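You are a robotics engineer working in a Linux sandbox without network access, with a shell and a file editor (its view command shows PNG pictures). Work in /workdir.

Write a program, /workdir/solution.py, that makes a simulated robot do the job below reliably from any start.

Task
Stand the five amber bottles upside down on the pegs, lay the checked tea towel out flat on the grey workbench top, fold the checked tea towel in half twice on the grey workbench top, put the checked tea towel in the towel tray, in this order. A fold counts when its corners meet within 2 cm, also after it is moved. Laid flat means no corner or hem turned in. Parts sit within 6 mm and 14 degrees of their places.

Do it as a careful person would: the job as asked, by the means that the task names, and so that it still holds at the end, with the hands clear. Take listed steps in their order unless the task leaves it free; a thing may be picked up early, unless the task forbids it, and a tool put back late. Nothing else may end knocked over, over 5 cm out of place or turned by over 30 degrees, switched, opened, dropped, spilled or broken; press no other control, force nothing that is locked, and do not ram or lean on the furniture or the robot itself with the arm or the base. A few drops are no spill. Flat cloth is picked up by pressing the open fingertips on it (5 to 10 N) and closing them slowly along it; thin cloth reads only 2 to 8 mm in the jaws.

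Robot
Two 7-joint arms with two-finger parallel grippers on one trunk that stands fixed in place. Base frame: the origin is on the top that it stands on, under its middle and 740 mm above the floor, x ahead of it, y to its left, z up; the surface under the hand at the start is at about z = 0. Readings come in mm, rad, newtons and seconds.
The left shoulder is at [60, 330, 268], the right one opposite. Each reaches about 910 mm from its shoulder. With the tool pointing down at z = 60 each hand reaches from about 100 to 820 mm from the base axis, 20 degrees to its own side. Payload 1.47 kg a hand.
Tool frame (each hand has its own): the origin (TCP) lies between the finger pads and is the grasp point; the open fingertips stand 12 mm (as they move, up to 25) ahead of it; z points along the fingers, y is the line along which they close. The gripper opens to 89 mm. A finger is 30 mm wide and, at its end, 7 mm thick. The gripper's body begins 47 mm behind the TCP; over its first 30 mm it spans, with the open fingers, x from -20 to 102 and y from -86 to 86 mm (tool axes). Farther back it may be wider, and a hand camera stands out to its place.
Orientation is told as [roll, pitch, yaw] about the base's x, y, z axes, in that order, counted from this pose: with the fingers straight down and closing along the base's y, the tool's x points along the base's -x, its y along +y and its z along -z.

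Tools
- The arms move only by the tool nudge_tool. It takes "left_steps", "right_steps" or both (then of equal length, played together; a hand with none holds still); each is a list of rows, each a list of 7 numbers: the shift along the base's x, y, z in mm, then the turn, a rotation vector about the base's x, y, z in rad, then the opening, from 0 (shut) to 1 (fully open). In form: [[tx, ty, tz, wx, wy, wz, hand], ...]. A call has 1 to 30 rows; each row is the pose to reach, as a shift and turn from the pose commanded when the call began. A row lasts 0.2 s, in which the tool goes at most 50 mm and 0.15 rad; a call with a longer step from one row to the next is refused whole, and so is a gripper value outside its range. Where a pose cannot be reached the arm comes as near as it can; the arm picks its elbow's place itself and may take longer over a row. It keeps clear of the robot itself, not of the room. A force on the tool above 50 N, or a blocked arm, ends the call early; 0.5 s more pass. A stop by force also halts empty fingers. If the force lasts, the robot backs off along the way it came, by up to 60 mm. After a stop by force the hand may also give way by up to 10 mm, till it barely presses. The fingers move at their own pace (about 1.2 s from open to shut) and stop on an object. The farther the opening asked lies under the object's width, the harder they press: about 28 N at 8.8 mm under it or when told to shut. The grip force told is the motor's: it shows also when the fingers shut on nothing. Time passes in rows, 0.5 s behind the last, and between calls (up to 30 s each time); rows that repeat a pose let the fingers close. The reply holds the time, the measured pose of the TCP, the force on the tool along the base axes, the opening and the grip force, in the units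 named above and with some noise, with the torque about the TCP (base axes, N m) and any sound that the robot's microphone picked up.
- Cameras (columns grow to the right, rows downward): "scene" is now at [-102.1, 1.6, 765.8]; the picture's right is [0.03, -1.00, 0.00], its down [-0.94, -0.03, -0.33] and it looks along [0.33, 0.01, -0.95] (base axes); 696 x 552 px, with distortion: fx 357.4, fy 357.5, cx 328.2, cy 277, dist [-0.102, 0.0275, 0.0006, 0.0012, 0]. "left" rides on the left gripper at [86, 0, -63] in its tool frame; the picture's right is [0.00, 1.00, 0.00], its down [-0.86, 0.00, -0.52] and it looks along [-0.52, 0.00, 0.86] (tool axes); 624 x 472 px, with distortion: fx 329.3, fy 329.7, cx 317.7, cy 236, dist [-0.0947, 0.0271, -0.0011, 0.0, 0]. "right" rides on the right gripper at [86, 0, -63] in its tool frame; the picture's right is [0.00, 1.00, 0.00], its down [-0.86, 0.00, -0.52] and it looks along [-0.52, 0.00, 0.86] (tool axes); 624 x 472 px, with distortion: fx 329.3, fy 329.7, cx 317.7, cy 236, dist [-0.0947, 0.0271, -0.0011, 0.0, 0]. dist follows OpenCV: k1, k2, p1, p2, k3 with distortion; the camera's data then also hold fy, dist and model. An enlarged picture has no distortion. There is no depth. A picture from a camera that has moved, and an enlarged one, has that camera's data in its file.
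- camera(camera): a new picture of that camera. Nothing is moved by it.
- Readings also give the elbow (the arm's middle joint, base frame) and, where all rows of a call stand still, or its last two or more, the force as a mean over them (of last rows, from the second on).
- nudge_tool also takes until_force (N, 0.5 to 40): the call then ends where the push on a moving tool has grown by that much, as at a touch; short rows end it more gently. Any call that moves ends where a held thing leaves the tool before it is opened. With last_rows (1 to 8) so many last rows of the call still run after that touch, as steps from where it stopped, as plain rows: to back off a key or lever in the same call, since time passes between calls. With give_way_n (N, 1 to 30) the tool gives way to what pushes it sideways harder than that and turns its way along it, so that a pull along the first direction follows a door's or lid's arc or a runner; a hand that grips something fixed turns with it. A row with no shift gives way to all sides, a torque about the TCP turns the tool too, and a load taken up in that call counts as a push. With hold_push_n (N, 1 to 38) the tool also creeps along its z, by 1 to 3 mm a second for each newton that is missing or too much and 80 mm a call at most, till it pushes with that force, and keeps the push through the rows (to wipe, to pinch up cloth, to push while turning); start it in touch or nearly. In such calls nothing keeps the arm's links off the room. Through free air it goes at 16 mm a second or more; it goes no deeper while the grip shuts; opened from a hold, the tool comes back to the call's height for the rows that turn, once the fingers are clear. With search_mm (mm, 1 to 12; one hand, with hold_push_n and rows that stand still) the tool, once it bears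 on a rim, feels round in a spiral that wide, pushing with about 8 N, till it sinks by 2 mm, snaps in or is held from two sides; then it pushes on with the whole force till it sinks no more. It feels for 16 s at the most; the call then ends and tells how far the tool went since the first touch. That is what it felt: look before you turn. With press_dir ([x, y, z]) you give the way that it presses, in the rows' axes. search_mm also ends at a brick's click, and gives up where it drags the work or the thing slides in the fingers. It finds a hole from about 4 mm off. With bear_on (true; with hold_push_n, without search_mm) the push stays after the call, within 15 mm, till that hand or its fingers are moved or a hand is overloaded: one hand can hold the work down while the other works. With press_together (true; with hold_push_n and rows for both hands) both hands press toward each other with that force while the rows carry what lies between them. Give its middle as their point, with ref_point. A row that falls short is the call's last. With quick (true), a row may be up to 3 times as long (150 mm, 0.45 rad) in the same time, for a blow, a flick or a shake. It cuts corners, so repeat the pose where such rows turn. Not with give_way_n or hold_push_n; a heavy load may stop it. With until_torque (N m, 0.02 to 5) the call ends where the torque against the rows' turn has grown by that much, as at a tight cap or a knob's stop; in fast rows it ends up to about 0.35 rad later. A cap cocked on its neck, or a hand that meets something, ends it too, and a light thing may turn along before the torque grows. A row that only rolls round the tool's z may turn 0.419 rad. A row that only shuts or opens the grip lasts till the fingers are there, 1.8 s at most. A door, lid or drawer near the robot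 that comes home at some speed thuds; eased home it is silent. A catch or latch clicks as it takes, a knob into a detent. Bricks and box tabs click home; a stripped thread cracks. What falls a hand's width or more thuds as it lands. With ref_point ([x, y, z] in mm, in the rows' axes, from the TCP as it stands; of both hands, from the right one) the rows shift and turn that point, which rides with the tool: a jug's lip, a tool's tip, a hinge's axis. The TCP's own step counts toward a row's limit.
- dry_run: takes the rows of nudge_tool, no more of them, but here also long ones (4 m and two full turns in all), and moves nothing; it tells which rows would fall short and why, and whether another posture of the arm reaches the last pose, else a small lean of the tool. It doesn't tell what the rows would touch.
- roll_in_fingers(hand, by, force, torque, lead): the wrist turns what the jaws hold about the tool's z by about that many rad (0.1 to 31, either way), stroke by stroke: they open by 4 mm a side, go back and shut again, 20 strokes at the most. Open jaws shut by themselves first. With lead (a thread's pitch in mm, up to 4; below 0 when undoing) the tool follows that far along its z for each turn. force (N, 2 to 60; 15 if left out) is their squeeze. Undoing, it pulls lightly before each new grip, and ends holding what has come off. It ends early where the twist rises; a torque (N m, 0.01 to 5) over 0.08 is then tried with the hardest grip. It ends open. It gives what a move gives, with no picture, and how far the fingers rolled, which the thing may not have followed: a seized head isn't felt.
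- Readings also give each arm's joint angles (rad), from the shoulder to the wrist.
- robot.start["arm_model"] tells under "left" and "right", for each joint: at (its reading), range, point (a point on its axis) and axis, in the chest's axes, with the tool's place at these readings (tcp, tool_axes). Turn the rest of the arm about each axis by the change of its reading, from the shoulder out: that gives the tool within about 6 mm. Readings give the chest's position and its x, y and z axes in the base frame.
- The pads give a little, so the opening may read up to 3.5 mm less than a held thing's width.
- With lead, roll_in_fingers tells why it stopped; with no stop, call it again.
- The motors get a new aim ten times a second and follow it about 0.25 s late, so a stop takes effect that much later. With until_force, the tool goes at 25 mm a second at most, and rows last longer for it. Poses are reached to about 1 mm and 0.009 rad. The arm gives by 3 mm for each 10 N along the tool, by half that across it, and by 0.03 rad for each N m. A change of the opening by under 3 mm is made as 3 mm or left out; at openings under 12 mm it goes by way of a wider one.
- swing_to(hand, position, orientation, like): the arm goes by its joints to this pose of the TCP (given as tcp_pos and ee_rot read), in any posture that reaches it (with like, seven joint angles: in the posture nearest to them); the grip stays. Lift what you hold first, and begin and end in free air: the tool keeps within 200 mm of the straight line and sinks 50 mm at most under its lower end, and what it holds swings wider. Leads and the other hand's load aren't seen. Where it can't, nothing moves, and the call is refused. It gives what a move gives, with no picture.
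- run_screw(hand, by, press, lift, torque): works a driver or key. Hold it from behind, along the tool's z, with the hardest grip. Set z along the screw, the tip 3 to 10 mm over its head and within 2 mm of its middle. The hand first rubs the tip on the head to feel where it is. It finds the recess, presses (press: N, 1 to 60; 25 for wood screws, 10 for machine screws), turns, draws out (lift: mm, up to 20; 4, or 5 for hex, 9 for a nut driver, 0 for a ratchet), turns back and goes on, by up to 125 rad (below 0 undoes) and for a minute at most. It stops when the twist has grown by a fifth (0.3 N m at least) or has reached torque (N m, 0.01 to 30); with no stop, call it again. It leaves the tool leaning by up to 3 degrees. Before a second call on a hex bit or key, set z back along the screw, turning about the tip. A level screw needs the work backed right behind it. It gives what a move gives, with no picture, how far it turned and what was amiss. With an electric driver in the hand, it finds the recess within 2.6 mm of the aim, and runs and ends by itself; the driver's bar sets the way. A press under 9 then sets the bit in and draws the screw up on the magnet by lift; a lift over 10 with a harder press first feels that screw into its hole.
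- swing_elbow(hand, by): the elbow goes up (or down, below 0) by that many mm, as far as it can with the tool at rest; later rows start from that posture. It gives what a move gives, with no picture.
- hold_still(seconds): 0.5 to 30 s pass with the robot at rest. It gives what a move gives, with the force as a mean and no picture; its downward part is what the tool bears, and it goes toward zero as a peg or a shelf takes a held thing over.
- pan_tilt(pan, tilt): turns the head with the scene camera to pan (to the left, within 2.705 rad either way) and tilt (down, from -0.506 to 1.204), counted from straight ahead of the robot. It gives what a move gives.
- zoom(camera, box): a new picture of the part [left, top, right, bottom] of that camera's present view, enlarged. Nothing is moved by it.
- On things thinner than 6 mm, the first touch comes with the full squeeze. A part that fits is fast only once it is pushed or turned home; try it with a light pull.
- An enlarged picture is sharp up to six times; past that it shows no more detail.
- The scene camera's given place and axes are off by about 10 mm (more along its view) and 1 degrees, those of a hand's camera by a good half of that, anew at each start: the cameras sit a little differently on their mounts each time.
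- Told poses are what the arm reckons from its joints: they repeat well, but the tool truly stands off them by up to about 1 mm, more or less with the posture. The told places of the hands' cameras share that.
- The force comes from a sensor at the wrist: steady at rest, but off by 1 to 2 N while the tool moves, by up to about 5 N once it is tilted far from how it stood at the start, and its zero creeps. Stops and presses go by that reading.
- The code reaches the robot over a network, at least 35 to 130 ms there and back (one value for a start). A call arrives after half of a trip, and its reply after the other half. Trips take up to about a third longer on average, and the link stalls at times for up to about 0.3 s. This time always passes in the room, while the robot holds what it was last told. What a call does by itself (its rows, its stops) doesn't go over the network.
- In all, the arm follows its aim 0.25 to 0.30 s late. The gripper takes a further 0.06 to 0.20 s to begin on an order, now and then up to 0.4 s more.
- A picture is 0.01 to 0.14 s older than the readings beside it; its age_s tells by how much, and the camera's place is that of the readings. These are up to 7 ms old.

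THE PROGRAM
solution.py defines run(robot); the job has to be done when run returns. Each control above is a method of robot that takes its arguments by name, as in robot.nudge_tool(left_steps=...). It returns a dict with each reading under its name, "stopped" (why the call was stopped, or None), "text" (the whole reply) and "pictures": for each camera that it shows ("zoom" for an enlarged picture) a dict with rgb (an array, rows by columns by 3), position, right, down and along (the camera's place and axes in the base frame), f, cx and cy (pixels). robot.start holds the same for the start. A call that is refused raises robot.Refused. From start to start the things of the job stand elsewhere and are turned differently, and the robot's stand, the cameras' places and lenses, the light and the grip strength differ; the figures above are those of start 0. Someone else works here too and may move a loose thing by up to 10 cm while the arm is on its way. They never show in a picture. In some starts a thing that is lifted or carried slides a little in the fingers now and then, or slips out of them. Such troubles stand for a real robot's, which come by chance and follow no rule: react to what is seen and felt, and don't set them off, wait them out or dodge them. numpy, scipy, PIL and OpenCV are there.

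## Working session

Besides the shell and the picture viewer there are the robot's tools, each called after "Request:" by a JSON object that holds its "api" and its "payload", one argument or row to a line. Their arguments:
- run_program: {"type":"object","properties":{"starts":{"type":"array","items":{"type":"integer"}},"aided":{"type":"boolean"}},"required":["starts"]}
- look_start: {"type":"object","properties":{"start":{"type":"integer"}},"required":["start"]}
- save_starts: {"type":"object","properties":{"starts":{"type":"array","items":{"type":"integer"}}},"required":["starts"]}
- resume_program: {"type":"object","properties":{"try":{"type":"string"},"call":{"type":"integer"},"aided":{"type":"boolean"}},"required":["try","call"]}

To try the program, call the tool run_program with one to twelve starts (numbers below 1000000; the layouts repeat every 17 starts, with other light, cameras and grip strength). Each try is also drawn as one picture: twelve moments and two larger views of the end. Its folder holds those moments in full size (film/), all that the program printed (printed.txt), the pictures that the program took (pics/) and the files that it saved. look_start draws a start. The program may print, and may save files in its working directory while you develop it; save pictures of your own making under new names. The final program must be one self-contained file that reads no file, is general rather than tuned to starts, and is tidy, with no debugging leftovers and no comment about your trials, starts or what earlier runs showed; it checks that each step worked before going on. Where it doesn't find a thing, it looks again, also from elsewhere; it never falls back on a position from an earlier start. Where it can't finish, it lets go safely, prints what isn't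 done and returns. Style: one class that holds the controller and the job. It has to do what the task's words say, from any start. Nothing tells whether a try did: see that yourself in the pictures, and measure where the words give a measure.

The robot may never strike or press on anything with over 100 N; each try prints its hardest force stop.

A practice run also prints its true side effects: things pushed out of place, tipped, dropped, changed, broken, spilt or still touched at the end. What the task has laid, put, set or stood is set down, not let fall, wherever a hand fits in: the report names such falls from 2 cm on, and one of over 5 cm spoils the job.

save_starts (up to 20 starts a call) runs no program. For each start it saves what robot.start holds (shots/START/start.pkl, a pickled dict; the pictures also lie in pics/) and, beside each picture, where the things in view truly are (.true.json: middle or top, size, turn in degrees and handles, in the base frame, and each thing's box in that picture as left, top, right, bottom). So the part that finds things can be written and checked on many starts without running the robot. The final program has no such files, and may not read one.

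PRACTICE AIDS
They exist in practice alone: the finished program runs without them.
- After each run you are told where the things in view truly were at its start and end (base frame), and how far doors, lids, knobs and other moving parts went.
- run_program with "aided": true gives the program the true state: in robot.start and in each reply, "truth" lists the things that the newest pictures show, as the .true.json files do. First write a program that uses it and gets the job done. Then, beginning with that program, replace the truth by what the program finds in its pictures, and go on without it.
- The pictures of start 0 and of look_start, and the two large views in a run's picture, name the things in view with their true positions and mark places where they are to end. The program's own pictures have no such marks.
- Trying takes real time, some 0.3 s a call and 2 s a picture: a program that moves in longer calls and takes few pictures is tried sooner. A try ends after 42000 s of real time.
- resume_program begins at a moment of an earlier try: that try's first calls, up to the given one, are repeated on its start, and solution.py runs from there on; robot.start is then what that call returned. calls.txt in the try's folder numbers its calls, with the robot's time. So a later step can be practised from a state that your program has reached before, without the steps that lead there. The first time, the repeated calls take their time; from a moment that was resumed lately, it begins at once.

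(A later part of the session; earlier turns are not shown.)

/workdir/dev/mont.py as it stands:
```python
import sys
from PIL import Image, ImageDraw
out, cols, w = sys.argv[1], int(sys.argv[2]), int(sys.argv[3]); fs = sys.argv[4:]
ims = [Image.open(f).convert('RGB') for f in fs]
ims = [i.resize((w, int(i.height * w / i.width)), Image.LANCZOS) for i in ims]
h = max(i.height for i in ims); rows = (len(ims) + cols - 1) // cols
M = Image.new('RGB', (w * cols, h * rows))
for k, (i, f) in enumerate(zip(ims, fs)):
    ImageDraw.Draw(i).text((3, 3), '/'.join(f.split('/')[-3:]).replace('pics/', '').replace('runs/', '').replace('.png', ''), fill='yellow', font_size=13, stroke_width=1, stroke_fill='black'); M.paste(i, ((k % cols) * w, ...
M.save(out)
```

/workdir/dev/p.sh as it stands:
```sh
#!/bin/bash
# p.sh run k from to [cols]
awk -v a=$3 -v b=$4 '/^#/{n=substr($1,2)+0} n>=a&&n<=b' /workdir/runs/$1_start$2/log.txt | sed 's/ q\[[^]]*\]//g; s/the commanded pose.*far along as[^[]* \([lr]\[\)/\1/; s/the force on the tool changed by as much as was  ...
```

View /tmp/a.png

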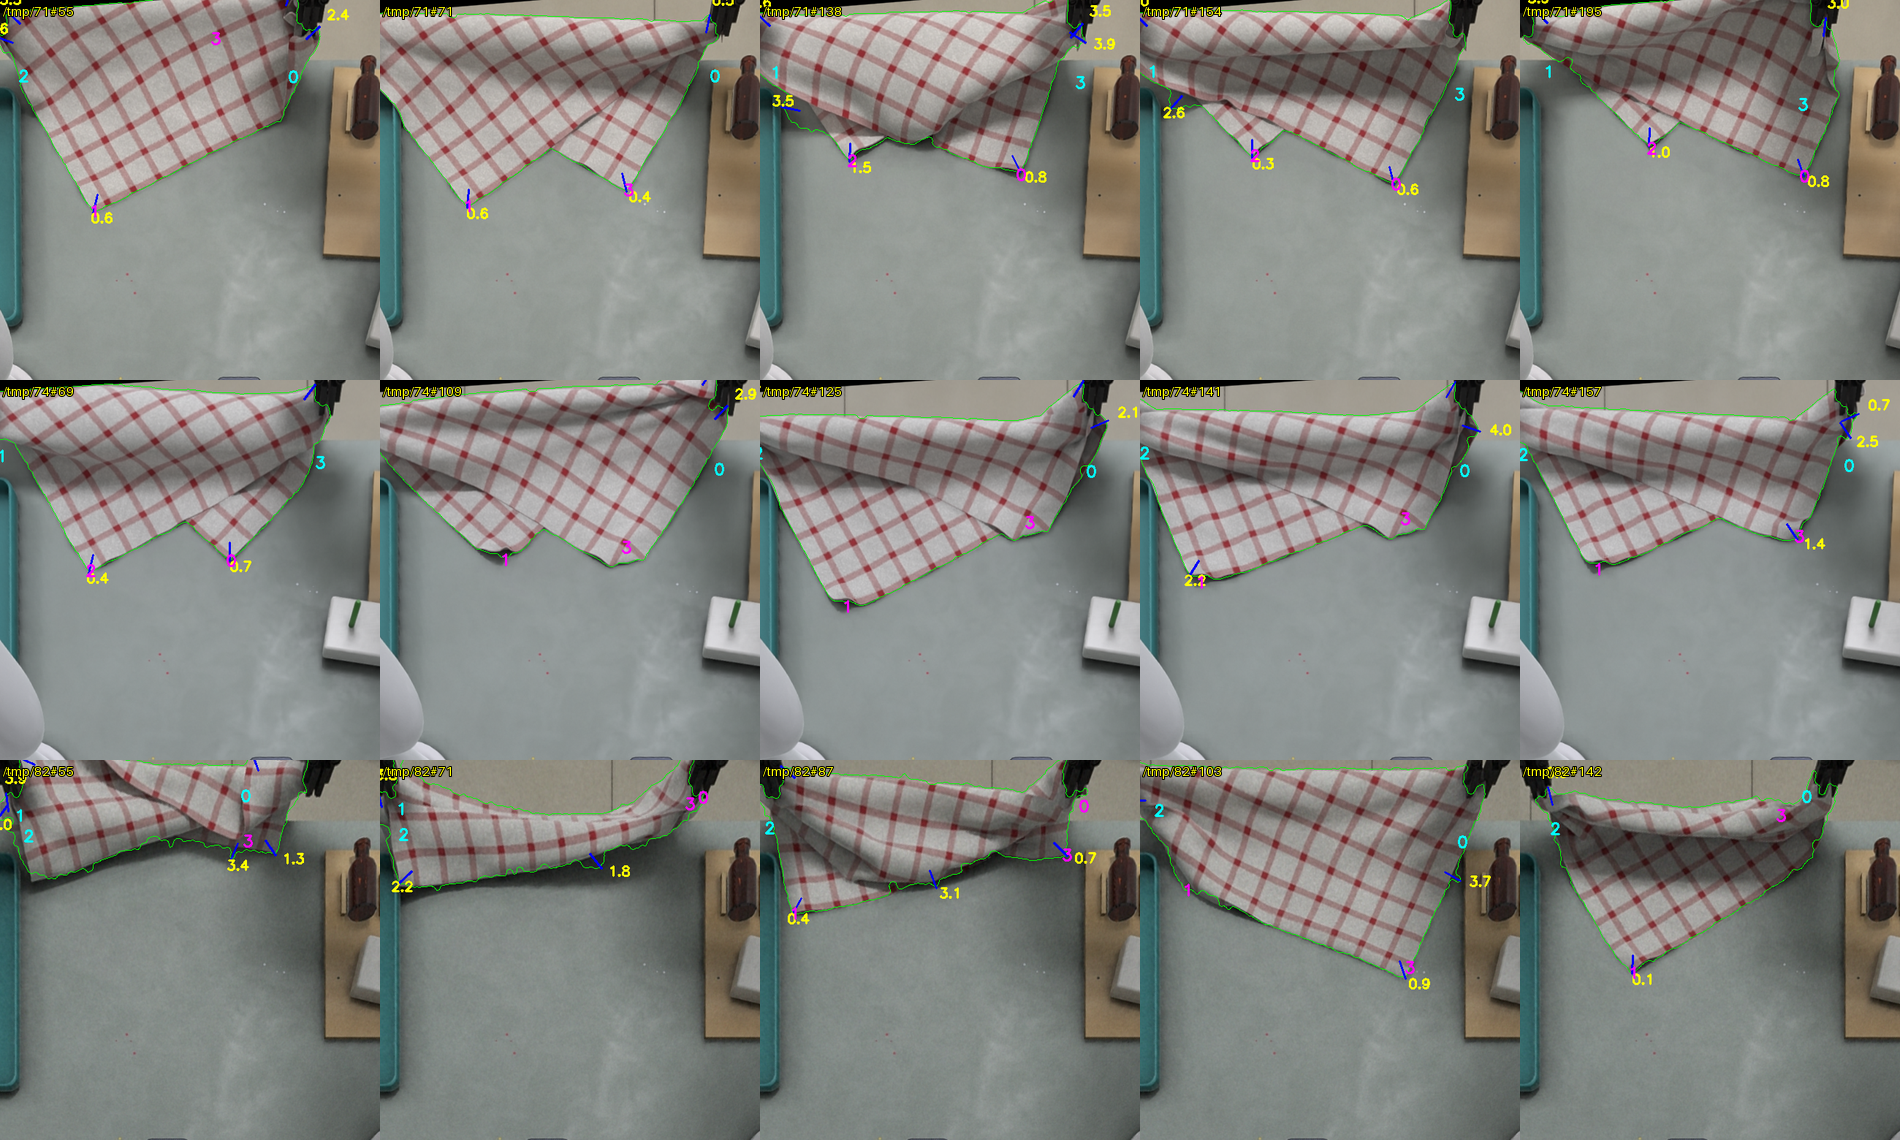

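```bash
cd /workdir && for k in 68 69 70 71 72 73 74 75 76 77 82 83; do grep -B3 "P short" runs/030_start$k/log.txt | grep "P short\|stretch nudge" | sed 's/ q\[[^]]*\]//g; s/the commanded pose.*far along as[^[]* \([lr]\[\)/\1/; s/the force on the tool changed by as much as was asked;/FORCE/' | sed "s/^/$k /" | cut -c1-200; done; cat dev/raw.py
```

```text
68 #69 stretch nudge t=117.8 r32 stopped in row 9 (left hand): FORCE l[538.8, 170.0, 439.1][0.101, 0.033, -2.336] F[-0.2, -2.7, -0.1] w10.9 r[539.5, -95.9, 439.4][0.166, -0.159, -0.263] F[-0.3, 2.6, -
68    P short [[539, -111, 5], [509, -83, 429], [543, 182, 409], [550, 171, -8]] [541, 169, 414] 10.9 [544, -93, 415] 2.7
69 #73 stretch nudge t=146.8 r27 stopped in row 7 (right hand): FORCE l[540.4, 76.6, 439.6][0.234, 0.052, -2.337] F[-0.1, -1.8, 0.0] w2.3 r[540.8, -154.6, 439.8][0.061, -0.084, -0.251] F[0.6, 1.2, -0.
69    P short [[545, -168, 2], [509, -142, 431], [545, 74, 419], [559, 89, 49]] [545, 73, 415] 2.3 [543, -154, 415] 2.7
70 #74 stretch nudge t=146.5 r36 stopped in row 9 (right hand): FORCE l[539.4, 236.3, 439.5][0.016, 0.007, -2.339] F[0.0, -2.4, 0.5] w3.1 r[539.9, -28.3, 439.8][0.287, -0.234, -0.281] F[-0.1, 2.5, -0.
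70    P short [[559, -16, -4], [516, -9, 425], [536, 234, 411], [568, 252, 49]] [540, 236, 415] 3.1 [547, -23, 416] 2.7
71 #164 stretch nudge t=371.0 r85  l[540.2, 220.3, 439.7][-0.035, -0.049, 0.257] F[0.0, -0.6, -0.4] w2.9 r[540.4, -87.1, 440.8][-0.284, 0.056, 2.337] F[-0.1, 0.7, -0.3] w3.6
71    P short [[518, 69, 244], [601, 206, 218], [517, 216, 441], [523, -69, 408]] [542, 220, 415] 2.9 [546, -83, 417] 3.6
71 #205 stretch nudge t=472.0 r60 stopped in row 7 (left hand): FORCE l[540.4, 186.5, 440.2][-0.042, -0.056, 0.25] F[-0.2, -2.6, -0.3] w3.6 r[538.8, -52.8, 439.5][-0.291, 0.056, 2.337] F[0.3, 1.7, -0.
71    P short [[540, 61, 266], [583, 176, 220], [514, 182, 443], [537, -10, 424]] [542, 186, 415] 3.6 [545, -49, 416] 3.9
72 #82 stretch nudge t=165.4 r33 stopped in row 10 (right hand): FORCE l[539.0, 244.5, 439.3][0.018, 0.0, -2.344] F[0.4, -2.4, 0.1] w2.1 r[539.0, -22.9, 440.8][0.311, -0.239, -0.286] F[-0.7, 2.6, -0.9
72    P short [[546, -35, -6], [511, -7, 427], [537, 242, 415], [597, 259, 5]] [539, 244, 414] 2.1 [547, -17, 418] 2.1
73 #65 stretch nudge t=124.9 r28 stopped in row 6 (right hand): FORCE l[540.1, 166.7, 440.0][0.069, 0.026, -2.339] F[0.4, -1.9, 0.7] w3.2 r[538.8, -58.9, 440.0][0.19, -0.183, -0.261] F[-0.3, 1.8, -0.2
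73    P short [[537, 232, 29], [537, 168, 406], [507, -48, 421], [570, -67, 7]] [542, 166, 415] 3.2 [544, -55, 416] 3.2
74 #80 stretch nudge t=172.6 r18 stopped in row 3 (right hand): FORCE l[539.5, 197.6, 442.1][-0.004, 0.016, 2.333] F[0.8, -2.2, -0.2] w3.2 r[538.8, 21.8, 441.4][0.314, -0.237, -0.281] F[-0.6, 2.4, -0.
74    P short [[629, 188, 26], [542, 202, 411], [513, 43, 431], [557, -13, 38]] [540, 197, 417] 3.2 [546, 28, 418] 2.7
74 #184 stretch nudge t=448.6 r22 stopped in row 4 (right hand): FORCE l[539.8, 210.6, 439.8][0.0, 0.003, 2.349] F[0.6, -0.1, 0.0] w3.5 r[540.0, 11.2, 440.6][0.305, -0.241, -0.286] F[0.2, 0.7, -0.1] w
74    P short [[565, 5, 19], [527, 33, 390], [540, 212, 413], [587, 110, 90]] [540, 211, 415] 3.5 [548, 17, 417] 2.4
75 #82 stretch nudge t=162.5 r27 stopped in row 6 (left hand): FORCE l[540.9, 184.0, 440.6][0.056, 0.017, -2.337] F[0.4, -2.5, -0.4] w2.4 r[539.5, -46.2, 439.5][0.22, -0.197, -0.269] F[0.2, 2.7, -0.4]
75    P short [[559, 220, 23], [544, 193, 407], [510, -32, 431], [537, -71, 20]] [542, 183, 416] 2.4 [546, -42, 416] 3.6
76 #83 stretch nudge t=166.8 r31 stopped in row 9 (right hand): FORCE l[539.6, 70.8, 439.9][0.266, 0.052, -2.34] F[-0.8, -2.2, 0.3] w2.4 r[539.7, -187.5, 439.8][0.042, -0.056, -0.253] F[0.3, 2.2, -0.3
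76    P short [[498, -202, 1], [511, -171, 431], [543, 65, 416], [531, 77, 5]] [545, 67, 416] 2.4 [541, -187, 415] 2.4
77 #72 stretch nudge t=151.2 r30 stopped in row 8 (left hand): FORCE l[538.7, 155.1, 440.2][-0.038, 0.101, 2.339] F[0.2, -1.9, 0.0] w3.1 r[539.3, -88.9, 439.1][0.156, -0.157, -0.257] F[-0.6, 2.3, -0.3
77    P short [[577, 15, 17], [511, -77, 417], [529, 166, 418], [533, 130, 151]] [541, 154, 415] 3.1 [544, -86, 415] 3.7
77 #130 stretch nudge t=284.9 r28 stopped in row 6 (left hand): FORCE l[540.1, 147.1, 440.8][0.097, 0.039, -2.339] F[0.3, -1.1, 0.0] w2.5 r[539.3, -80.2, 440.2][0.159, -0.157, -0.26] F[-0.4, 1.6, -0.1
77    P short [[521, -76, 432], [500, -68, 18], [582, 216, 31], [544, 154, 408]] [543, 146, 416] 2.5 [544, -77, 416] 3.1
82 #152 stretch nudge t=348.9 r24 stopped in row 4 (left hand): FORCE l[538.9, 65.9, 439.8][0.222, 0.056, -2.34] F[1.0, -2.2, -0.6] w2.5 r[539.2, -131.8, 439.5][0.066, -0.086, -0.244] F[0.0, 1.9, -0.4
82    P short [[570, -133, 7], [512, -121, 429], [550, 70, 415], [542, 90, 81]] [544, 63, 415] 2.5 [542, -131, 415] 2.5
83 #98 stretch nudge t=205.0 r41 stopped in row 9 (left hand): FORCE l[540.0, 239.3, 440.4][-0.005, 0.01, 2.339] F[-0.2, -2.1, -0.7] w3.2 r[539.6, -19.0, 439.0][0.308, -0.239, -0.284] F[-0.1, 1.9, -0.
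83    P short [[574, 77, 10], [511, -8, 421], [527, 254, 428], [562, 210, 106]] [540, 239, 415] 3.2 [547, -13, 416] 2.1
"""raw.py run cols w k:n,n ... : the pictures as taken"""
import sys,subprocess; sys.path.insert(0,'/workdir/dev'); from tag import *
fs=[]
for a in sys.argv[4:]:
    k,ns=a.split(':'); T=shots(sys.argv[1],k)
    for n in ns.split(','):
        f=f'/tmp/{k}_{n}.png'; Image.open([t for t in T if t['n']==int(n)][0]['file']).save(f); fs.append(f)
subprocess.run(['python3','/workdir/dev/mont.py','/tmp/a.png',sys.argv[2],sys.argv[3],*fs])
```

```bash
cd /workdir && dev/p.sh 030 71 69 86 230; echo; dev/p.sh 030 82 103 117 230
```

```text
#69 together nudge t=131.7  l[200.5, 341.0, 355.5][0.0, -0.74, -3.14] F[0.1, -1.5, -0.1] w3.1 r[200.4, -131.1, 355.1][0.00, -0.27, 3.14] F[-0.1, 1.4, 0.1] w3.6
#70 together nudge t=135.4  l[514.9, 335.7, 99.9][-0.00, 0.00, -3.13] F[-0.4, -1.0, -0.3] w3.1 r[515.4, -126.1, 99.9][-0.00, -0.00, -3.13] F[-0.3, 0.6, 0.2] w3.6
#71 see_towel zoom t=135.4  
   T [[513, -130, 60], [335, 207, 1], [514, 336, 76], [357, -12, 1]] 0.45 spread 466.3
   lay [(1.2, 'left', 221), (1.5, 'right', 195)]
#72 take_flap nudge t=136.8  r[484.9, -113.2, 85.4][0.0, -0.00, -3.13] F[0.1, 0.2, 0.3] w3.6
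#73 let_go nudge t=139.2  r[484.5, -113.7, 159.7][-0.00, -0.00, -3.13] F[-0.7, 0.1, 0.1] w54.1
#74 take_flap nudge t=140.6  l[521.5, 341.1, 83.8][0.17, -0.24, 3.11] F[0.0, 0.0, -0.5] w3.1 r[485.2, -114.0, 234.7][-0.00, -0.00, -3.13] F[-0.2, -0.1, 0.1] w54.1
#75 see_towel zoom t=140.6  
   T [[480, -143, 11], [334, 208, 1], [514, 338, 61], [363, -8, 1]] 0.48 spread 484.8
   pinch right [371.0, 205.68] -0.07 46
#76 pinch nudge t=147.1  r[370.7, 205.6, 45.3][0.0, 0.00, -0.07] F[-0.3, 0.2, 0.0] w46.0
#77 pinch nudge t=148.4  r[371.2, 206.2, 28.6][0.0, 0.00, -0.07] F[0.0, -0.2, 0.0] w46.0
#78 pinch nudge t=156.6  r[372.7, 208.2, 26.5][0.00, -0.00, -0.07] F[-0.1, -0.3, 7.1] w2.3
#79 pinch_corner nudge t=157.8  r[371.5, 206.4, 70.9][0.00, 0.00, -0.07] F[0.2, 0.0, -0.1] w1.6
#80 together nudge t=161.6  l[539.5, 154.7, 439.9][0.05, 0.02, -2.33] F[0.3, -0.3, 0.1] w3.1 r[539.6, -21.6, 440.1][0.21, -0.19, -0.26] F[-0.1, 0.1, -0.2] w1.6
#81 raise_elbow swing t=162.5  r[539.6, -21.6, 440.2][0.21, -0.19, -0.26] F[0.0, 0.0, -0.1] w1.6
#82 stretch nudge t=164.8 stopped in row 7 (left hand): FORCE l[539.9, 188.2, 439.7][0.05, 0.02, -2.33] F[0.0, -0.1, -0.2] w3.1 r[539.8, -54.9, 440.8][0.21, -0.19, -0.26] F[-0.3, 0.1, 0.0] w0.0
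   TROUBLE the towel slipped out
#83 let_go nudge t=167.3  r[522.2, -66.2, 512.1][0.21, -0.19, -0.26] F[-0.1, 0.3, 0.1] w49.9
#84 park swing t=169.7  r[470.4, -223.3, 320.0][0.00, 0.00, -1.94] F[0.0, 0.0, -0.1] w49.9
#85 put_down nudge t=173.7  l[299.4, 67.2, 70.2][0.0, 0.00, -3.13] F[-0.3, 0.2, 0.1] w3.1
#86 let_go nudge t=176.1  l[299.0, 67.6, 144.9][0.0, 0.00, -3.13] F[-0.1, 0.0, 0.1] w50.4

#103 see_towel zoom t=227.5  
   T [[505, -213, 75], [439, 163, 1], [548, 202, 32], [333, -141, 1]] 0.47 spread 419.4
   lay [(1.4, 'right', 208)]
#104 take_flap nudge t=229.7  l[485.7, 207.5, 84.0][0.00, -0.00, -3.13] F[0.6, -0.1, -0.3] w3.2
#105 let_go nudge t=232.1  l[485.6, 207.2, 159.2][0.00, 0.00, 3.14] F[0.6, 0.0, -0.3] w54.0
#106 take_flap nudge t=233.6  l[485.7, 206.9, 233.9][0.00, 0.0, -3.14] F[0.7, -0.1, -0.4] w54.0 r[520.9, -212.3, 84.7][-0.16, -0.24, -3.12] F[0.7, 0.3, -0.2] w10.8
#107 see_towel zoom t=233.6  
   T [[505, -213, 62], [494, 146, 1], [549, 239, -32], [331, -137, 1]] 0.45 spread 463.8
   pinch left [353.76, -122.14] 0.25 46
#108 pinch nudge t=239.8  l[354.2, -121.9, 45.6][0.0, 0.00, 0.24] F[0.7, 0.3, -0.4] w46.1
#109 pinch nudge t=241.2  l[353.7, -122.1, 28.0][0.0, 0.00, 0.24] F[0.6, 0.0, -0.2] w46.1
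#110 pinch nudge t=245.4  l[354.5, -123.7, 27.3][-0.00, -0.00, 0.24] F[1.2, 0.2, 6.1] w1.1
#111 pinch_corner nudge t=246.6  l[352.9, -122.7, 72.5][0.0, -0.00, 0.24] F[0.5, -0.1, -0.6] w1.1
#112 together nudge t=250.4  l[540.4, 56.0, 440.1][-0.15, -0.15, 0.25] F[0.8, -0.1, -0.5] w1.1 r[539.2, -120.7, 439.2][0.03, 0.10, -2.34] F[0.0, 0.0, -0.4] w10.1
#113 raise_elbow swing t=251.3  l[540.4, 55.8, 440.0][-0.15, -0.15, 0.25] F[0.6, 0.2, -0.7] w1.1
#114 raise_elbow swing t=252.3  r[539.1, -121.2, 439.1][0.03, 0.10, -2.34] F[0.2, -0.1, -0.4] w10.1
#115 stretch nudge t=254.2 stopped in row 6 (left hand): FORCE l[540.2, 78.4, 440.8][-0.15, -0.15, 0.25] F[0.5, -1.8, -0.7] w0.7 r[539.4, -142.9, 439.4][0.03, 0.10, -2.33] F[0.4, 2.1, -0.4] w4.0
   TROUBLE the towel slipped out
#116 let_go nudge t=257.0  l[526.6, 87.6, 513.1][-0.16, -0.15, 0.26] F[0.5, 0.3, -0.6] w49.7
#117 park swing t=259.3  l[469.9, 257.8, 319.7][0.00, 0.0, 1.94] F[0.7, 0.0, -0.3] w49.7
```

```bash
cd /workdir && for k in 69 83 72; do echo "== $k"; n=$(grep -n "P short" runs/030_start$k/log.txt | tail -1 | cut -d: -f1); tail -n +$n runs/030_start$k/log.txt | grep "^   \(T\|P\|STATE\) " | awk '{key=$0; sub(/^ *(T|P [a-z0-9]*) /,"",key); sub(/\]\].*/,"",key); if (key!=last || $1=="STATE") print; last=key}' | cut -c1-170; done
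```

```text
== 69
   P short [[545, -168, 2], [509, -142, 431], [545, 74, 419], [559, 89, 49]] [545, 73, 415] 2.3 [543, -154, 415] 2.7
   T [[528, -209, 5], [78, -163, 1], [128, 107, 1], [503, 86, 14]] 0.85 spread 509.8
   STATE 1
   T [[542, -203, 6], [90, -171, 1], [128, 114, 1], [532, 92, 14]] 0.93 spread 521.4
   P gripped [[534, -207, 37], [92, -172, 1], [125, 113, 1], [535, 106, 40]] [530, 83, 30] 1.9 [530, -186, 29] 1.9
   P hang [[587, -194, 427], [561, -181, -25], [559, 118, -22], [585, 118, 429]] [590, 95, 419] 1.9 [590, -173, 420] 1.9
   P drawn [[100, -193, 40], [524, -193, 1], [524, 119, 1], [103, 118, 43]] [95, 95, 34] 1.9 [94, -173, 32] 1.9
   T [[69, -192, 1], [524, -193, 1], [524, 119, 1], [71, 120, 1]] 1.0 spread 551.1
   STATE 2
   T [[97, -201, 1], [553, -191, 1], [545, 121, 1], [91, 111, 1]] 1.0 spread 551.9
   P gripped [[104, -206, 1], [540, -193, 47], [535, 125, 37], [93, 106, 1]] [531, 103, 30] 1.9 [530, -169, 29] 1.9
   T [[267, -203, 1], [561, -191, 259], [558, 125, 246], [262, 108, 1]] 0.66 spread 502.3
   P over [[261, -203, 1], [286, -202, 38], [280, 111, 24], [268, 109, 1]] [281, 89, 16] 1.9 [287, -181, 14] 1.9
   T [[261, -203, 1], [259, -204, 2], [268, 110, 7], [268, 109, 1]] 0.52 spread 314.2
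   STATE 3
   P turned [[216, 74, 1], [215, 76, 3], [529, 78, 7], [528, 78, 1]] [501, -38, -7] 80.9 [249, -39, -8] 81.3
   T [[216, 74, 1], [215, 76, 3], [530, 78, 7], [528, 78, 1]] 0.51 spread 315.0
   STATE 4
   T [[231, 78, 1], [230, 80, 3], [546, 77, 5], [544, 76, -1]] 0.51 spread 316.0
   P gripped [[235, 78, 1], [235, 80, 3], [531, 78, 43], [543, 73, 30]] [531, 45, 31] 2.3 [533, -120, 33] 2.3
   T [[339, 82, 1], [338, 83, 3], [554, 76, 159], [573, 72, 151]] 0.37 spread 278.1
   P over [[338, 82, 1], [336, 83, 6], [342, 78, 26], [367, 69, 30]] [353, 48, 19] 2.7 [350, -115, 22] 2.3
   T [[338, 82, 1], [337, 83, 3], [330, 81, 3], [344, 76, 22]] 0.26 spread 24.1
   STATE 5
   P turned [[464, -158, 1], [465, -158, 3], [472, -156, 3], [459, -150, 22]] [393, -40, -6] 80.9 [470, -328, 295] 21.7
   T [[464, -157, 1], [465, -157, 3], [472, -155, 3], [459, -149, 22]] 0.26 spread 23.8
   T [[543, -155, 1], [544, -156, 3], [550, -153, 3], [537, -148, 22]] 0.26 spread 23.6
   P gripped [[535, -156, 34], [536, -156, 38], [539, -154, 46], [536, -154, 43]] [531, 36, 31] 4.6 [532, -128, 33] 4.2
   P hang3 [[193, 137, 193], [193, 137, 197], [193, 139, 205], [191, 139, 201]] [219, 325, 187] 4.6 [195, 165, 191] 4.2
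   P down [[395, 108, 30], [394, 108, 34], [395, 110, 42], [393, 110, 39]] [419, 296, 24] 4.6 [397, 136, 27] 4.2
   T [[418, 105, 5], [418, 104, 7], [421, 105, 8], [409, 109, 24]] 0.26 spread 21.4
   STATE 6
== 83
   P short [[574, 77, 10], [511, -8, 421], [527, 254, 428], [562, 210, 106]] [540, 239, 415] 3.2 [547, -13, 416] 2.1
   T [[539, -22, 11], [91, -34, 1], [111, 257, 14], [477, 279, 13]] 0.84 spread 510.9
   STATE 1
   T [[544, -36, 8], [96, -30, 1], [105, 276, 7], [538, 268, 14]] 0.97 spread 538.6
   P gripped [[537, -41, 39], [97, -30, 1], [105, 276, 7], [537, 276, 39]] [532, 252, 30] 2.1 [532, -17, 29] 2.1
   P hang [[585, -47, 430], [591, -37, -20], [560, 264, -21], [585, 269, 429]] [590, 245, 420] 2.1 [590, -23, 420] 2.1
   P drawn [[103, -46, 42], [518, -42, 14], [524, 270, 1], [103, 268, 42]] [97, 245, 34] 2.1 [95, -23, 32] 2.1
   T [[67, -47, 1], [518, -42, 14], [524, 270, 1], [68, 267, 1]] 1.0 spread 556.2
   STATE 2
   T [[86, -35, 1], [537, -41, 14], [551, 267, -7], [97, 277, 1]] 1.0 spread 554.5
   P gripped [[91, -39, 1], [538, -46, 38], [538, 272, 43], [97, 275, 1]] [532, 249, 30] 2.1 [533, -22, 29] 2.1
   T [[259, -41, 1], [561, -45, 251], [561, 271, 254], [264, 270, 1]] 0.67 spread 502.6
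   P over [[251, -41, 1], [271, -42, 27], [292, 272, 29], [264, 270, 1]] [291, 249, 16] 2.1 [275, -19, 14] 2.1
   T [[251, -41, 1], [260, -43, 2], [273, 273, 8], [264, 270, 1]] 0.51 spread 316.3
   STATE 3
   P turned [[216, 230, 1], [215, 221, 2], [532, 220, 9], [529, 230, 1]] [503, 111, -7] 80.8 [250, 111, -7] 80.8
   T [[216, 229, 1], [215, 220, 2], [532, 221, 8], [529, 230, 1]] 0.51 spread 317.1
   STATE 4
   T [[230, 233, 1], [230, 223, 3], [547, 220, 7], [543, 228, -1]] 0.52 spread 317.3
   P gripped [[234, 231, 1], [235, 222, 3], [538, 220, 43], [542, 226, 33]] [532, 193, 31] 2.9 [534, 28, 34] 2.5
   T [[339, 237, 1], [339, 228, 3], [561, 219, 160], [569, 226, 153]] 0.37 spread 275.9
   P over [[335, 236, 1], [335, 227, 3], [353, 226, 31], [360, 234, 28]] [356, 200, 19] 2.9 [351, 39, 22] 2.9
   T [[336, 237, 1], [336, 228, 3], [331, 228, 4], [345, 236, 12]] 0.26 spread 18.0
   STATE 5
   P turned [[469, -9, 1], [470, 0, 3], [474, 0, 4], [460, -7, 11]] [394, 109, -6] 80.8 [470, -178, 294] 21.7
   T [[469, -9, 1], [469, 1, 3], [474, 1, 4], [459, -6, 11]] 0.26 spread 18.0
   T [[546, -7, 1], [546, 3, 2], [550, 2, 4], [536, -5, 12]] 0.26 spread 17.6
   P gripped [[536, -6, 35], [537, 3, 37], [539, 3, 42], [535, -5, 38]] [532, 188, 30] 4.4 [534, 23, 32] 4.0
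   P hang3 [[265, 326, 194], [264, 334, 196], [265, 335, 202], [262, 327, 196]] [269, 516, 186] 4.4 [264, 355, 190] 4.0
   P down [[462, 319, 34], [462, 328, 36], [462, 328, 42], [460, 320, 36]] [472, 510, 24] 4.4 [462, 348, 30] 4.0
   T [[487, 316, 5], [488, 325, 6], [492, 327, 8], [478, 319, 16]] 0.26 spread 18.0
   STATE 6
== 72
   P short [[546, -35, -6], [511, -7, 427], [537, 242, 415], [597, 259, 5]] [539, 244, 414] 2.1 [547, -17, 418] 2.1
   T [[543, -47, 3], [91, -50, 1], [87, 254, 1], [534, 265, 3]] 0.99 spread 546.4
   STATE 2
   T [[548, -47, 3], [94, -47, 1], [95, 260, 1], [547, 263, 3]] 1.0 spread 548.9
   T [[543, -51, 4], [95, -47, 1], [96, 261, 1], [547, 261, 3]] 0.99 spread 547.0
   P gripped [[533, -54, 37], [95, -46, 1], [97, 262, 1], [537, 262, 43]] [530, 242, 30] 2.1 [529, -27, 29] 2.1
   T [[558, -52, 244], [255, -39, 1], [261, 267, 1], [559, 262, 251]] 0.66 spread 499.0
   P over [[273, -42, 26], [256, -39, 1], [259, 267, 1], [280, 271, 31]] [278, 250, 16] 2.1 [276, -17, 14] 2.1
   T [[261, -43, 1], [256, -40, 1], [258, 267, 1], [262, 272, 7]] 0.5 spread 315.1
   STATE 3
   P turned [[213, 224, 2], [215, 228, 1], [522, 227, 1], [527, 221, 5]] [499, 111, -7] 80.8 [246, 112, -7] 80.8
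   T [[213, 224, 1], [215, 228, 1], [522, 227, 1], [527, 222, 6]] 0.5 spread 314.0
   STATE 4
   T [[229, 229, 2], [231, 233, 1], [540, 226, 1], [544, 219, 4]] 0.51 spread 315.2
   P gripped [[234, 226, 2], [236, 230, 1], [538, 227, 32], [537, 220, 43]] [530, 194, 31] 2.8 [531, 27, 33] 2.4
   T [[336, 230, 2], [338, 234, 1], [562, 226, 151], [558, 218, 160]] 0.37 spread 272.7
   P over [[332, 229, 2], [334, 233, 1], [359, 230, 24], [350, 222, 31]] [353, 197, 19] 2.8 [346, 32, 23] 2.4
   T [[333, 229, 2], [335, 233, 1], [342, 230, 14], [328, 225, 8]] 0.27 spread 16.0
   STATE 5
   P turned [[466, -5, 2], [463, -9, 1], [458, -4, 13], [472, 0, 7]] [392, 110, -6] 81.2 [470, -178, 295] 21.7
   T [[465, -4, 2], [463, -9, 1], [457, -4, 14], [471, 1, 8]] 0.27 spread 16.0
   T [[543, -3, 2], [541, -7, 1], [534, -3, 14], [549, 2, 8]] 0.26 spread 16.9
   P gripped [[534, -4, 36], [536, -8, 32], [532, -5, 36], [538, 2, 46]] [531, 188, 31] 4.5 [532, 24, 33] 3.8
   P hang3 [[219, 271, 195], [220, 267, 191], [216, 271, 193], [219, 277, 204]] [219, 461, 187] 4.5 [218, 300, 190] 3.8
   P down [[422, 271, 34], [424, 268, 31], [420, 271, 32], [423, 277, 43]] [421, 461, 24] 4.5 [422, 299, 29] 3.8
   T [[447, 271, 6], [445, 267, 5], [437, 270, 18], [451, 277, 13]] 0.27 spread 16.4
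   STATE 6
```

```bash
cd /workdir && ls src dev && wc -l src/*.py && cat build.sh && cat src/g_job.py && cat src/z_dev.py src/x4.py src/x5.py src/x6.py
```

```text
dev:
base.py
cl.py
e1.py
e10.py
e11.py
e2.py
e3.py
e4.py
e5.py
e6.py
e7.py
e8.py
e9.py
ev.sh
f_cloth_020.py
fit.py
fl.py
head021.pkl
kin.py
lay.py
lays.py
lg.sh
mk.py
mock.py
mont.py
off.py
orth.py
p.sh
pins.py
pins2.py
pn.py
raw.py
rough.py
sq.py
src_024
src_024b
src_025
src_029
src_030
sub.py
tag.py
tm.py
vt.py

src:
a_geo.py
b_arm.py
b_cloth.py
c_ctl.py
d_bottles.py
e_bench.py
f_cloth.py
g_job.py
x1.py
x2.py
x3.py
x4.py
x5.py
x6.py
y_oracle.py
z_dev.py
   253 src/a_geo.py
   109 src/b_arm.py
   147 src/b_cloth.py
   271 src/c_ctl.py
   408 src/d_bottles.py
   175 src/e_bench.py
   335 src/f_cloth.py
    71 src/g_job.py
     9 src/x1.py
    43 src/x2.py
    56 src/x3.py
     8 src/x4.py
     2 src/x5.py
    13 src/x6.py
    16 src/y_oracle.py
    37 src/z_dev.py
  1953 total
#!/bin/bash
# build.sh xN : development build with experiment xN
cd /workdir; cat src/[a-h]_*.py src/z_dev.py src/y_oracle.py src/$1.py > solution.py; python3 -m py_compile solution.py

    # ------------------------------------------------------------ the job

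    def towel_state(self, towel, highest):
        """How far the towel has come, judged by its outline, but no further than highest."""
        corners, missing = fit_sheet(towel)
        right, far, left, near = side_lengths(corners)
        deep, wide = np.array([right, left]), np.array([far, near])
        square = abs(heading(corners[1] + corners[2] - corners[0] - corners[3]))
        in_lane = self.right_bound - 70 < corners[:, 1].min() and corners[:, 1].max() < self.left_bound() + 70

        def measures(depth, width):
            return np.all(np.abs(deep - depth) < 16) and np.all(np.abs(wide - width) < 16)
        self.log("state", highest, corners.round().astype(int).tolist(), side_lengths(corners).round(1), missing.round(1).tolist())  # DEV
        box = np.sort(cv2.minAreaRect(towel["outline"].astype(np.float32))[1])
        turned = measures(TOWEL_WIDTH, TOWEL_LENGTH / 2)
        tests = {STOWED: np.all(np.abs(box - [TOWEL_WIDTH / 2 + 5, TOWEL_LENGTH / 2 + 5]) < 18) and self.outside_tray(towel["outline"]).max() < 3,
                 QUARTERED: in_lane and square < 0.3 and measures(TOWEL_WIDTH / 2, TOWEL_LENGTH / 2),
                 TURNED: in_lane and square < 0.2 and turned,
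                 HALVED: in_lane and (turned or measures(TOWEL_LENGTH / 2, TOWEL_WIDTH)),
                 FLAT: in_lane and square < 0.3 and deep.min() > 0.965 * TOWEL_LENGTH and wide.min() > 0.96 * TOWEL_WIDTH and missing.max() < 10,
                 ROUGH: in_lane and square < 0.3 and deep.min() > 0.7 * TOWEL_LENGTH and far > 0.88 * TOWEL_WIDTH and missing[1:3].max() < 25,
                 CRUMPLED: True}
        return max(state for state, passed in tests.items() if passed and state <= highest)

    def handle_towel(self):
        """Looks at the towel and takes the next step from the state that it is in, till it lies folded in the tray."""
        steps = (self.spread, self.spread_again, self.fold_across, self.turn_towel, self.fold_along, self.stow)
        towel, state = self.find_towel(), CRUMPLED
        for _ in range(self.patience):
            try:
                if state in (CRUMPLED, HALVED) and self.widen_lane():
                    towel = self.find_towel()
                steps[state](towel)
            except self.troubles as trouble:
                print("trying again, as", trouble)
                self.log("TROUBLE", str(trouble)[:150])  # DEV
                self.put_down()
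            self.park()
            towel = self.find_towel(self.tray[1], 7.0) if state == QUARTERED and self.find_tray() else self.find_towel()
            state = self.towel_state(towel, max(state + 1, FLAT))
            self.log("STATE", state)  # DEV
            if state == STOWED:
                return
        raise RuntimeError("the towel is not folded and in the tray")

    def tidy_up(self):
        """Takes the hands clear, and slides the tray back if it had to make way."""
        self.park()
        if self.tray_shift.any():
            self.return_tray(-np.inf)

    def work(self):
        """Takes the job's steps in their order; where one can't be finished, it says what isn't done."""
        undone = ["standing the bottles on the pegs", "spreading, folding and stowing the towel", "tidying up"]
        try:
            self.calibrate_head() or self.calibrate_head()
            self.stand_bottles()
            undone.pop(0)
            self.survey_bench()
            self.handle_towel()
            undone.pop(0)
        except self.troubles as trouble:
            print("stopped, as", trouble)
            self.log("STOPPED", str(trouble)[:150])  # DEV
        try:
            self.tidy_up()
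            undone.pop()
        except self.troubles as trouble:
            print("stopped, as", trouble)
        print("not done: " + "; ".join(undone) if undone else "done")


# ======== development harness
import pickle, time, traceback
LOG, TAGS, BEGAN, MINUTES = [], [], time.time(), 112
np.set_printoptions(suppress=True, precision=3, linewidth=250)
def _log(self, *a):
    LOG.append('   ' + ' '.join(str(np.round(x, 2).tolist() if isinstance(x, (np.ndarray, float, np.floating)) or isinstance(x, list) and x and isinstance(x[0], float) else x) for x in a))
_call = Job.call
def _dev_call(self, name, **kw):
    t = time.time(); self.n = getattr(self, 'n', 0) + 1
    if t - BEGAN > 60 * MINUTES: raise TimeoutError('dev limit')
    r = _call(self, name, **kw)
    hs = [h for h in HANDS if h + '_steps' in kw or kw.get('hand') == h]
    who = [f.name for f in traceback.extract_stack()[:-1] if f.name not in ('go', 'attempt', 'rows', 'look', 'look_from', '<listcomp>', 'swing', 'grip', 'zoom', '<lambda>')][-1]
    LOG.append('#%d %s %s t=%.1f r%.0f %s %s' % (self.n, who, name[:5], self.now['time'], time.time() - t, (r.get('stopped') or '')[:150],
               ' '.join('%s%s%s F%s w%s q%s' % (h[0], r[h + '_tcp_pos'], r[h + '_ee_rot'], r[h + '_ft_force'], r[h + '_gripper_width'], np.round(r[h + '_joint angles'], 2).tolist()) for h in hs)))
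    for key in r:
        if 'sound' in key or 'hear' in key: LOG.append('   SOUND %s' % r[key])
    if r.get('pictures'):
        self.truth = r.get('truth', [])
        for c, p in r['pictures'].items():
            TAGS.append(dict(tag=getattr(self, 'tag', None) or who, n=self.n, cam=kw.get('camera'), truth=self.truth, err=self.camera_error[kw.get('camera')].copy(), pic={k: v for k, v in p.items() if k != 'rgb'},
                             rep={k: v for k, v in self.now.items() if k not in ('pictures', 'text', 'truth')}))
        self.tag = None
    return r
Job.log, Job.call = _log, _dev_call
ARM_MODEL = {'left': {'at': [1.06552, -0.39706, -0.3927, 2.11063, -0.15097, 1.4029, -2.41571], 'range': [[-3.05433, 3.05433], [-2.02458, 2.05949], [-3.05433, 3.05433], [-0.05236, 3.15905], [-3.05433, 3.05433], [-1.65806, 3.10669], [-3.05433, 3.05433]], 'point': [[60.0, 330.0, 0.0], [60.0, 330.0, 0.0], [5.2, 429.1, 270.2], [44.4, 399.7, 289.0], [314.2, 175.7, 307.1], [314.2, 175.7, 307.1], [371.0, 125.3, 210.1]], 'axis': [[0.0, 0.0, -1.0], [0.8751, 0.484, 0.0], [0.1872, -0.3384, -0.9222], [0.6377, 0.756, -0.148], [-0.7372, 0.6546, 0.1676], [0.664, 0.7477, 0.0003], [0.0001, -0.0005, 1.0]], 'slides': [False, False, False, False, False, False, False], 'tcp': [371.0, 125.4, 60.3], 'tool_axes': [[-1.0, 0.0004, 0.0001], [0.0004, 1.0, 0.0005], [-0.0001, 0.0005, -1.0]]}, 'right': {'at': [1.0081, -0.46548, -0.35867, 2.08445, -0.1576, 1.49802, -2.44224], 'range': [[-3.05433, 3.05433], [-2.02458, 2.05949], [-3.05433, 3.05433], [-0.05236, 3.15905], [-3.05433, 3.05433], [-1.65806, 3.10669], [-3.05433, 3.05433]], 'point': [[60.0, -330.0, 0.0], [60.0, -330.0, 0.0], [-10.2, -441.2, 261.9], [28.9, -413.9, 283.9], [303.0, -200.6, 335.3], [303.0, -200.6, 335.3], [361.2, -151.7, 238.2]], 'axis': [[0.0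, 0.0, 1.0], [-0.8458, 0.5334, 0.0], [-0.2394, -0.3797, 0.8936], [-0.6247, 0.7648, 0.1576], [0.765, 0.6399, -0.073], [-0.6416, 0.7671, 0.001], [-0.0009, 0.0006, -1.0]], 'slides': [False, False, False, False, False, False, False], 'tcp': [361.1, -151.7, 88.4], 'tool_axes': [[-1.0, 0.0029, 0.0009], [0.0029, 1.0, 0.0006], [-0.0009, 0.0006, -1.0]]}}
def run(robot):
    robot.start.setdefault('arm_model', ARM_MODEL)
    job = Job(robot)
    try:
        experiment(job)
    except Exception:
        LOG.append(traceback.format_exc()); print(traceback.format_exc()[-400:])
    finally:
        open('log.txt', 'w').write('\n'.join(LOG) + '\n'); pickle.dump(TAGS, open('tags.pkl', 'wb'))
def experiment(job):
    """cloth only, rack from the truth"""
    job.calibrate_head()
    t = thing(job, 'rack') or [t for t in job.robot.start['truth'] if 'rack' in t['name']][0]
    job.rack = np.array([*t['centre'][:2], 94, np.radians(t['yaw']), 0, 0]); job.filled = list(range(5))
    job.survey_bench()
    try: job.handle_towel()
    finally: job.tidy_up()
def experiment(job):
    job.work()
def experiment(job):
    """whole job; cloth goes on after a failure with the bottles"""
    job.calibrate_head()
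    try:
        job.stand_bottles()
    except Exception:
        LOG.append(traceback.format_exc()); print(traceback.format_exc()[-300:])
        if job.rack is None:
            t = [t for t in job.robot.start['truth'] if 'rack' in t['name']][0]
            job.rack = np.array([*t['centre'][:2], 94, np.radians(t['yaw']), 0, 0])
    job.survey_bench()
    try: job.handle_towel()
    finally: job.tidy_up()
```

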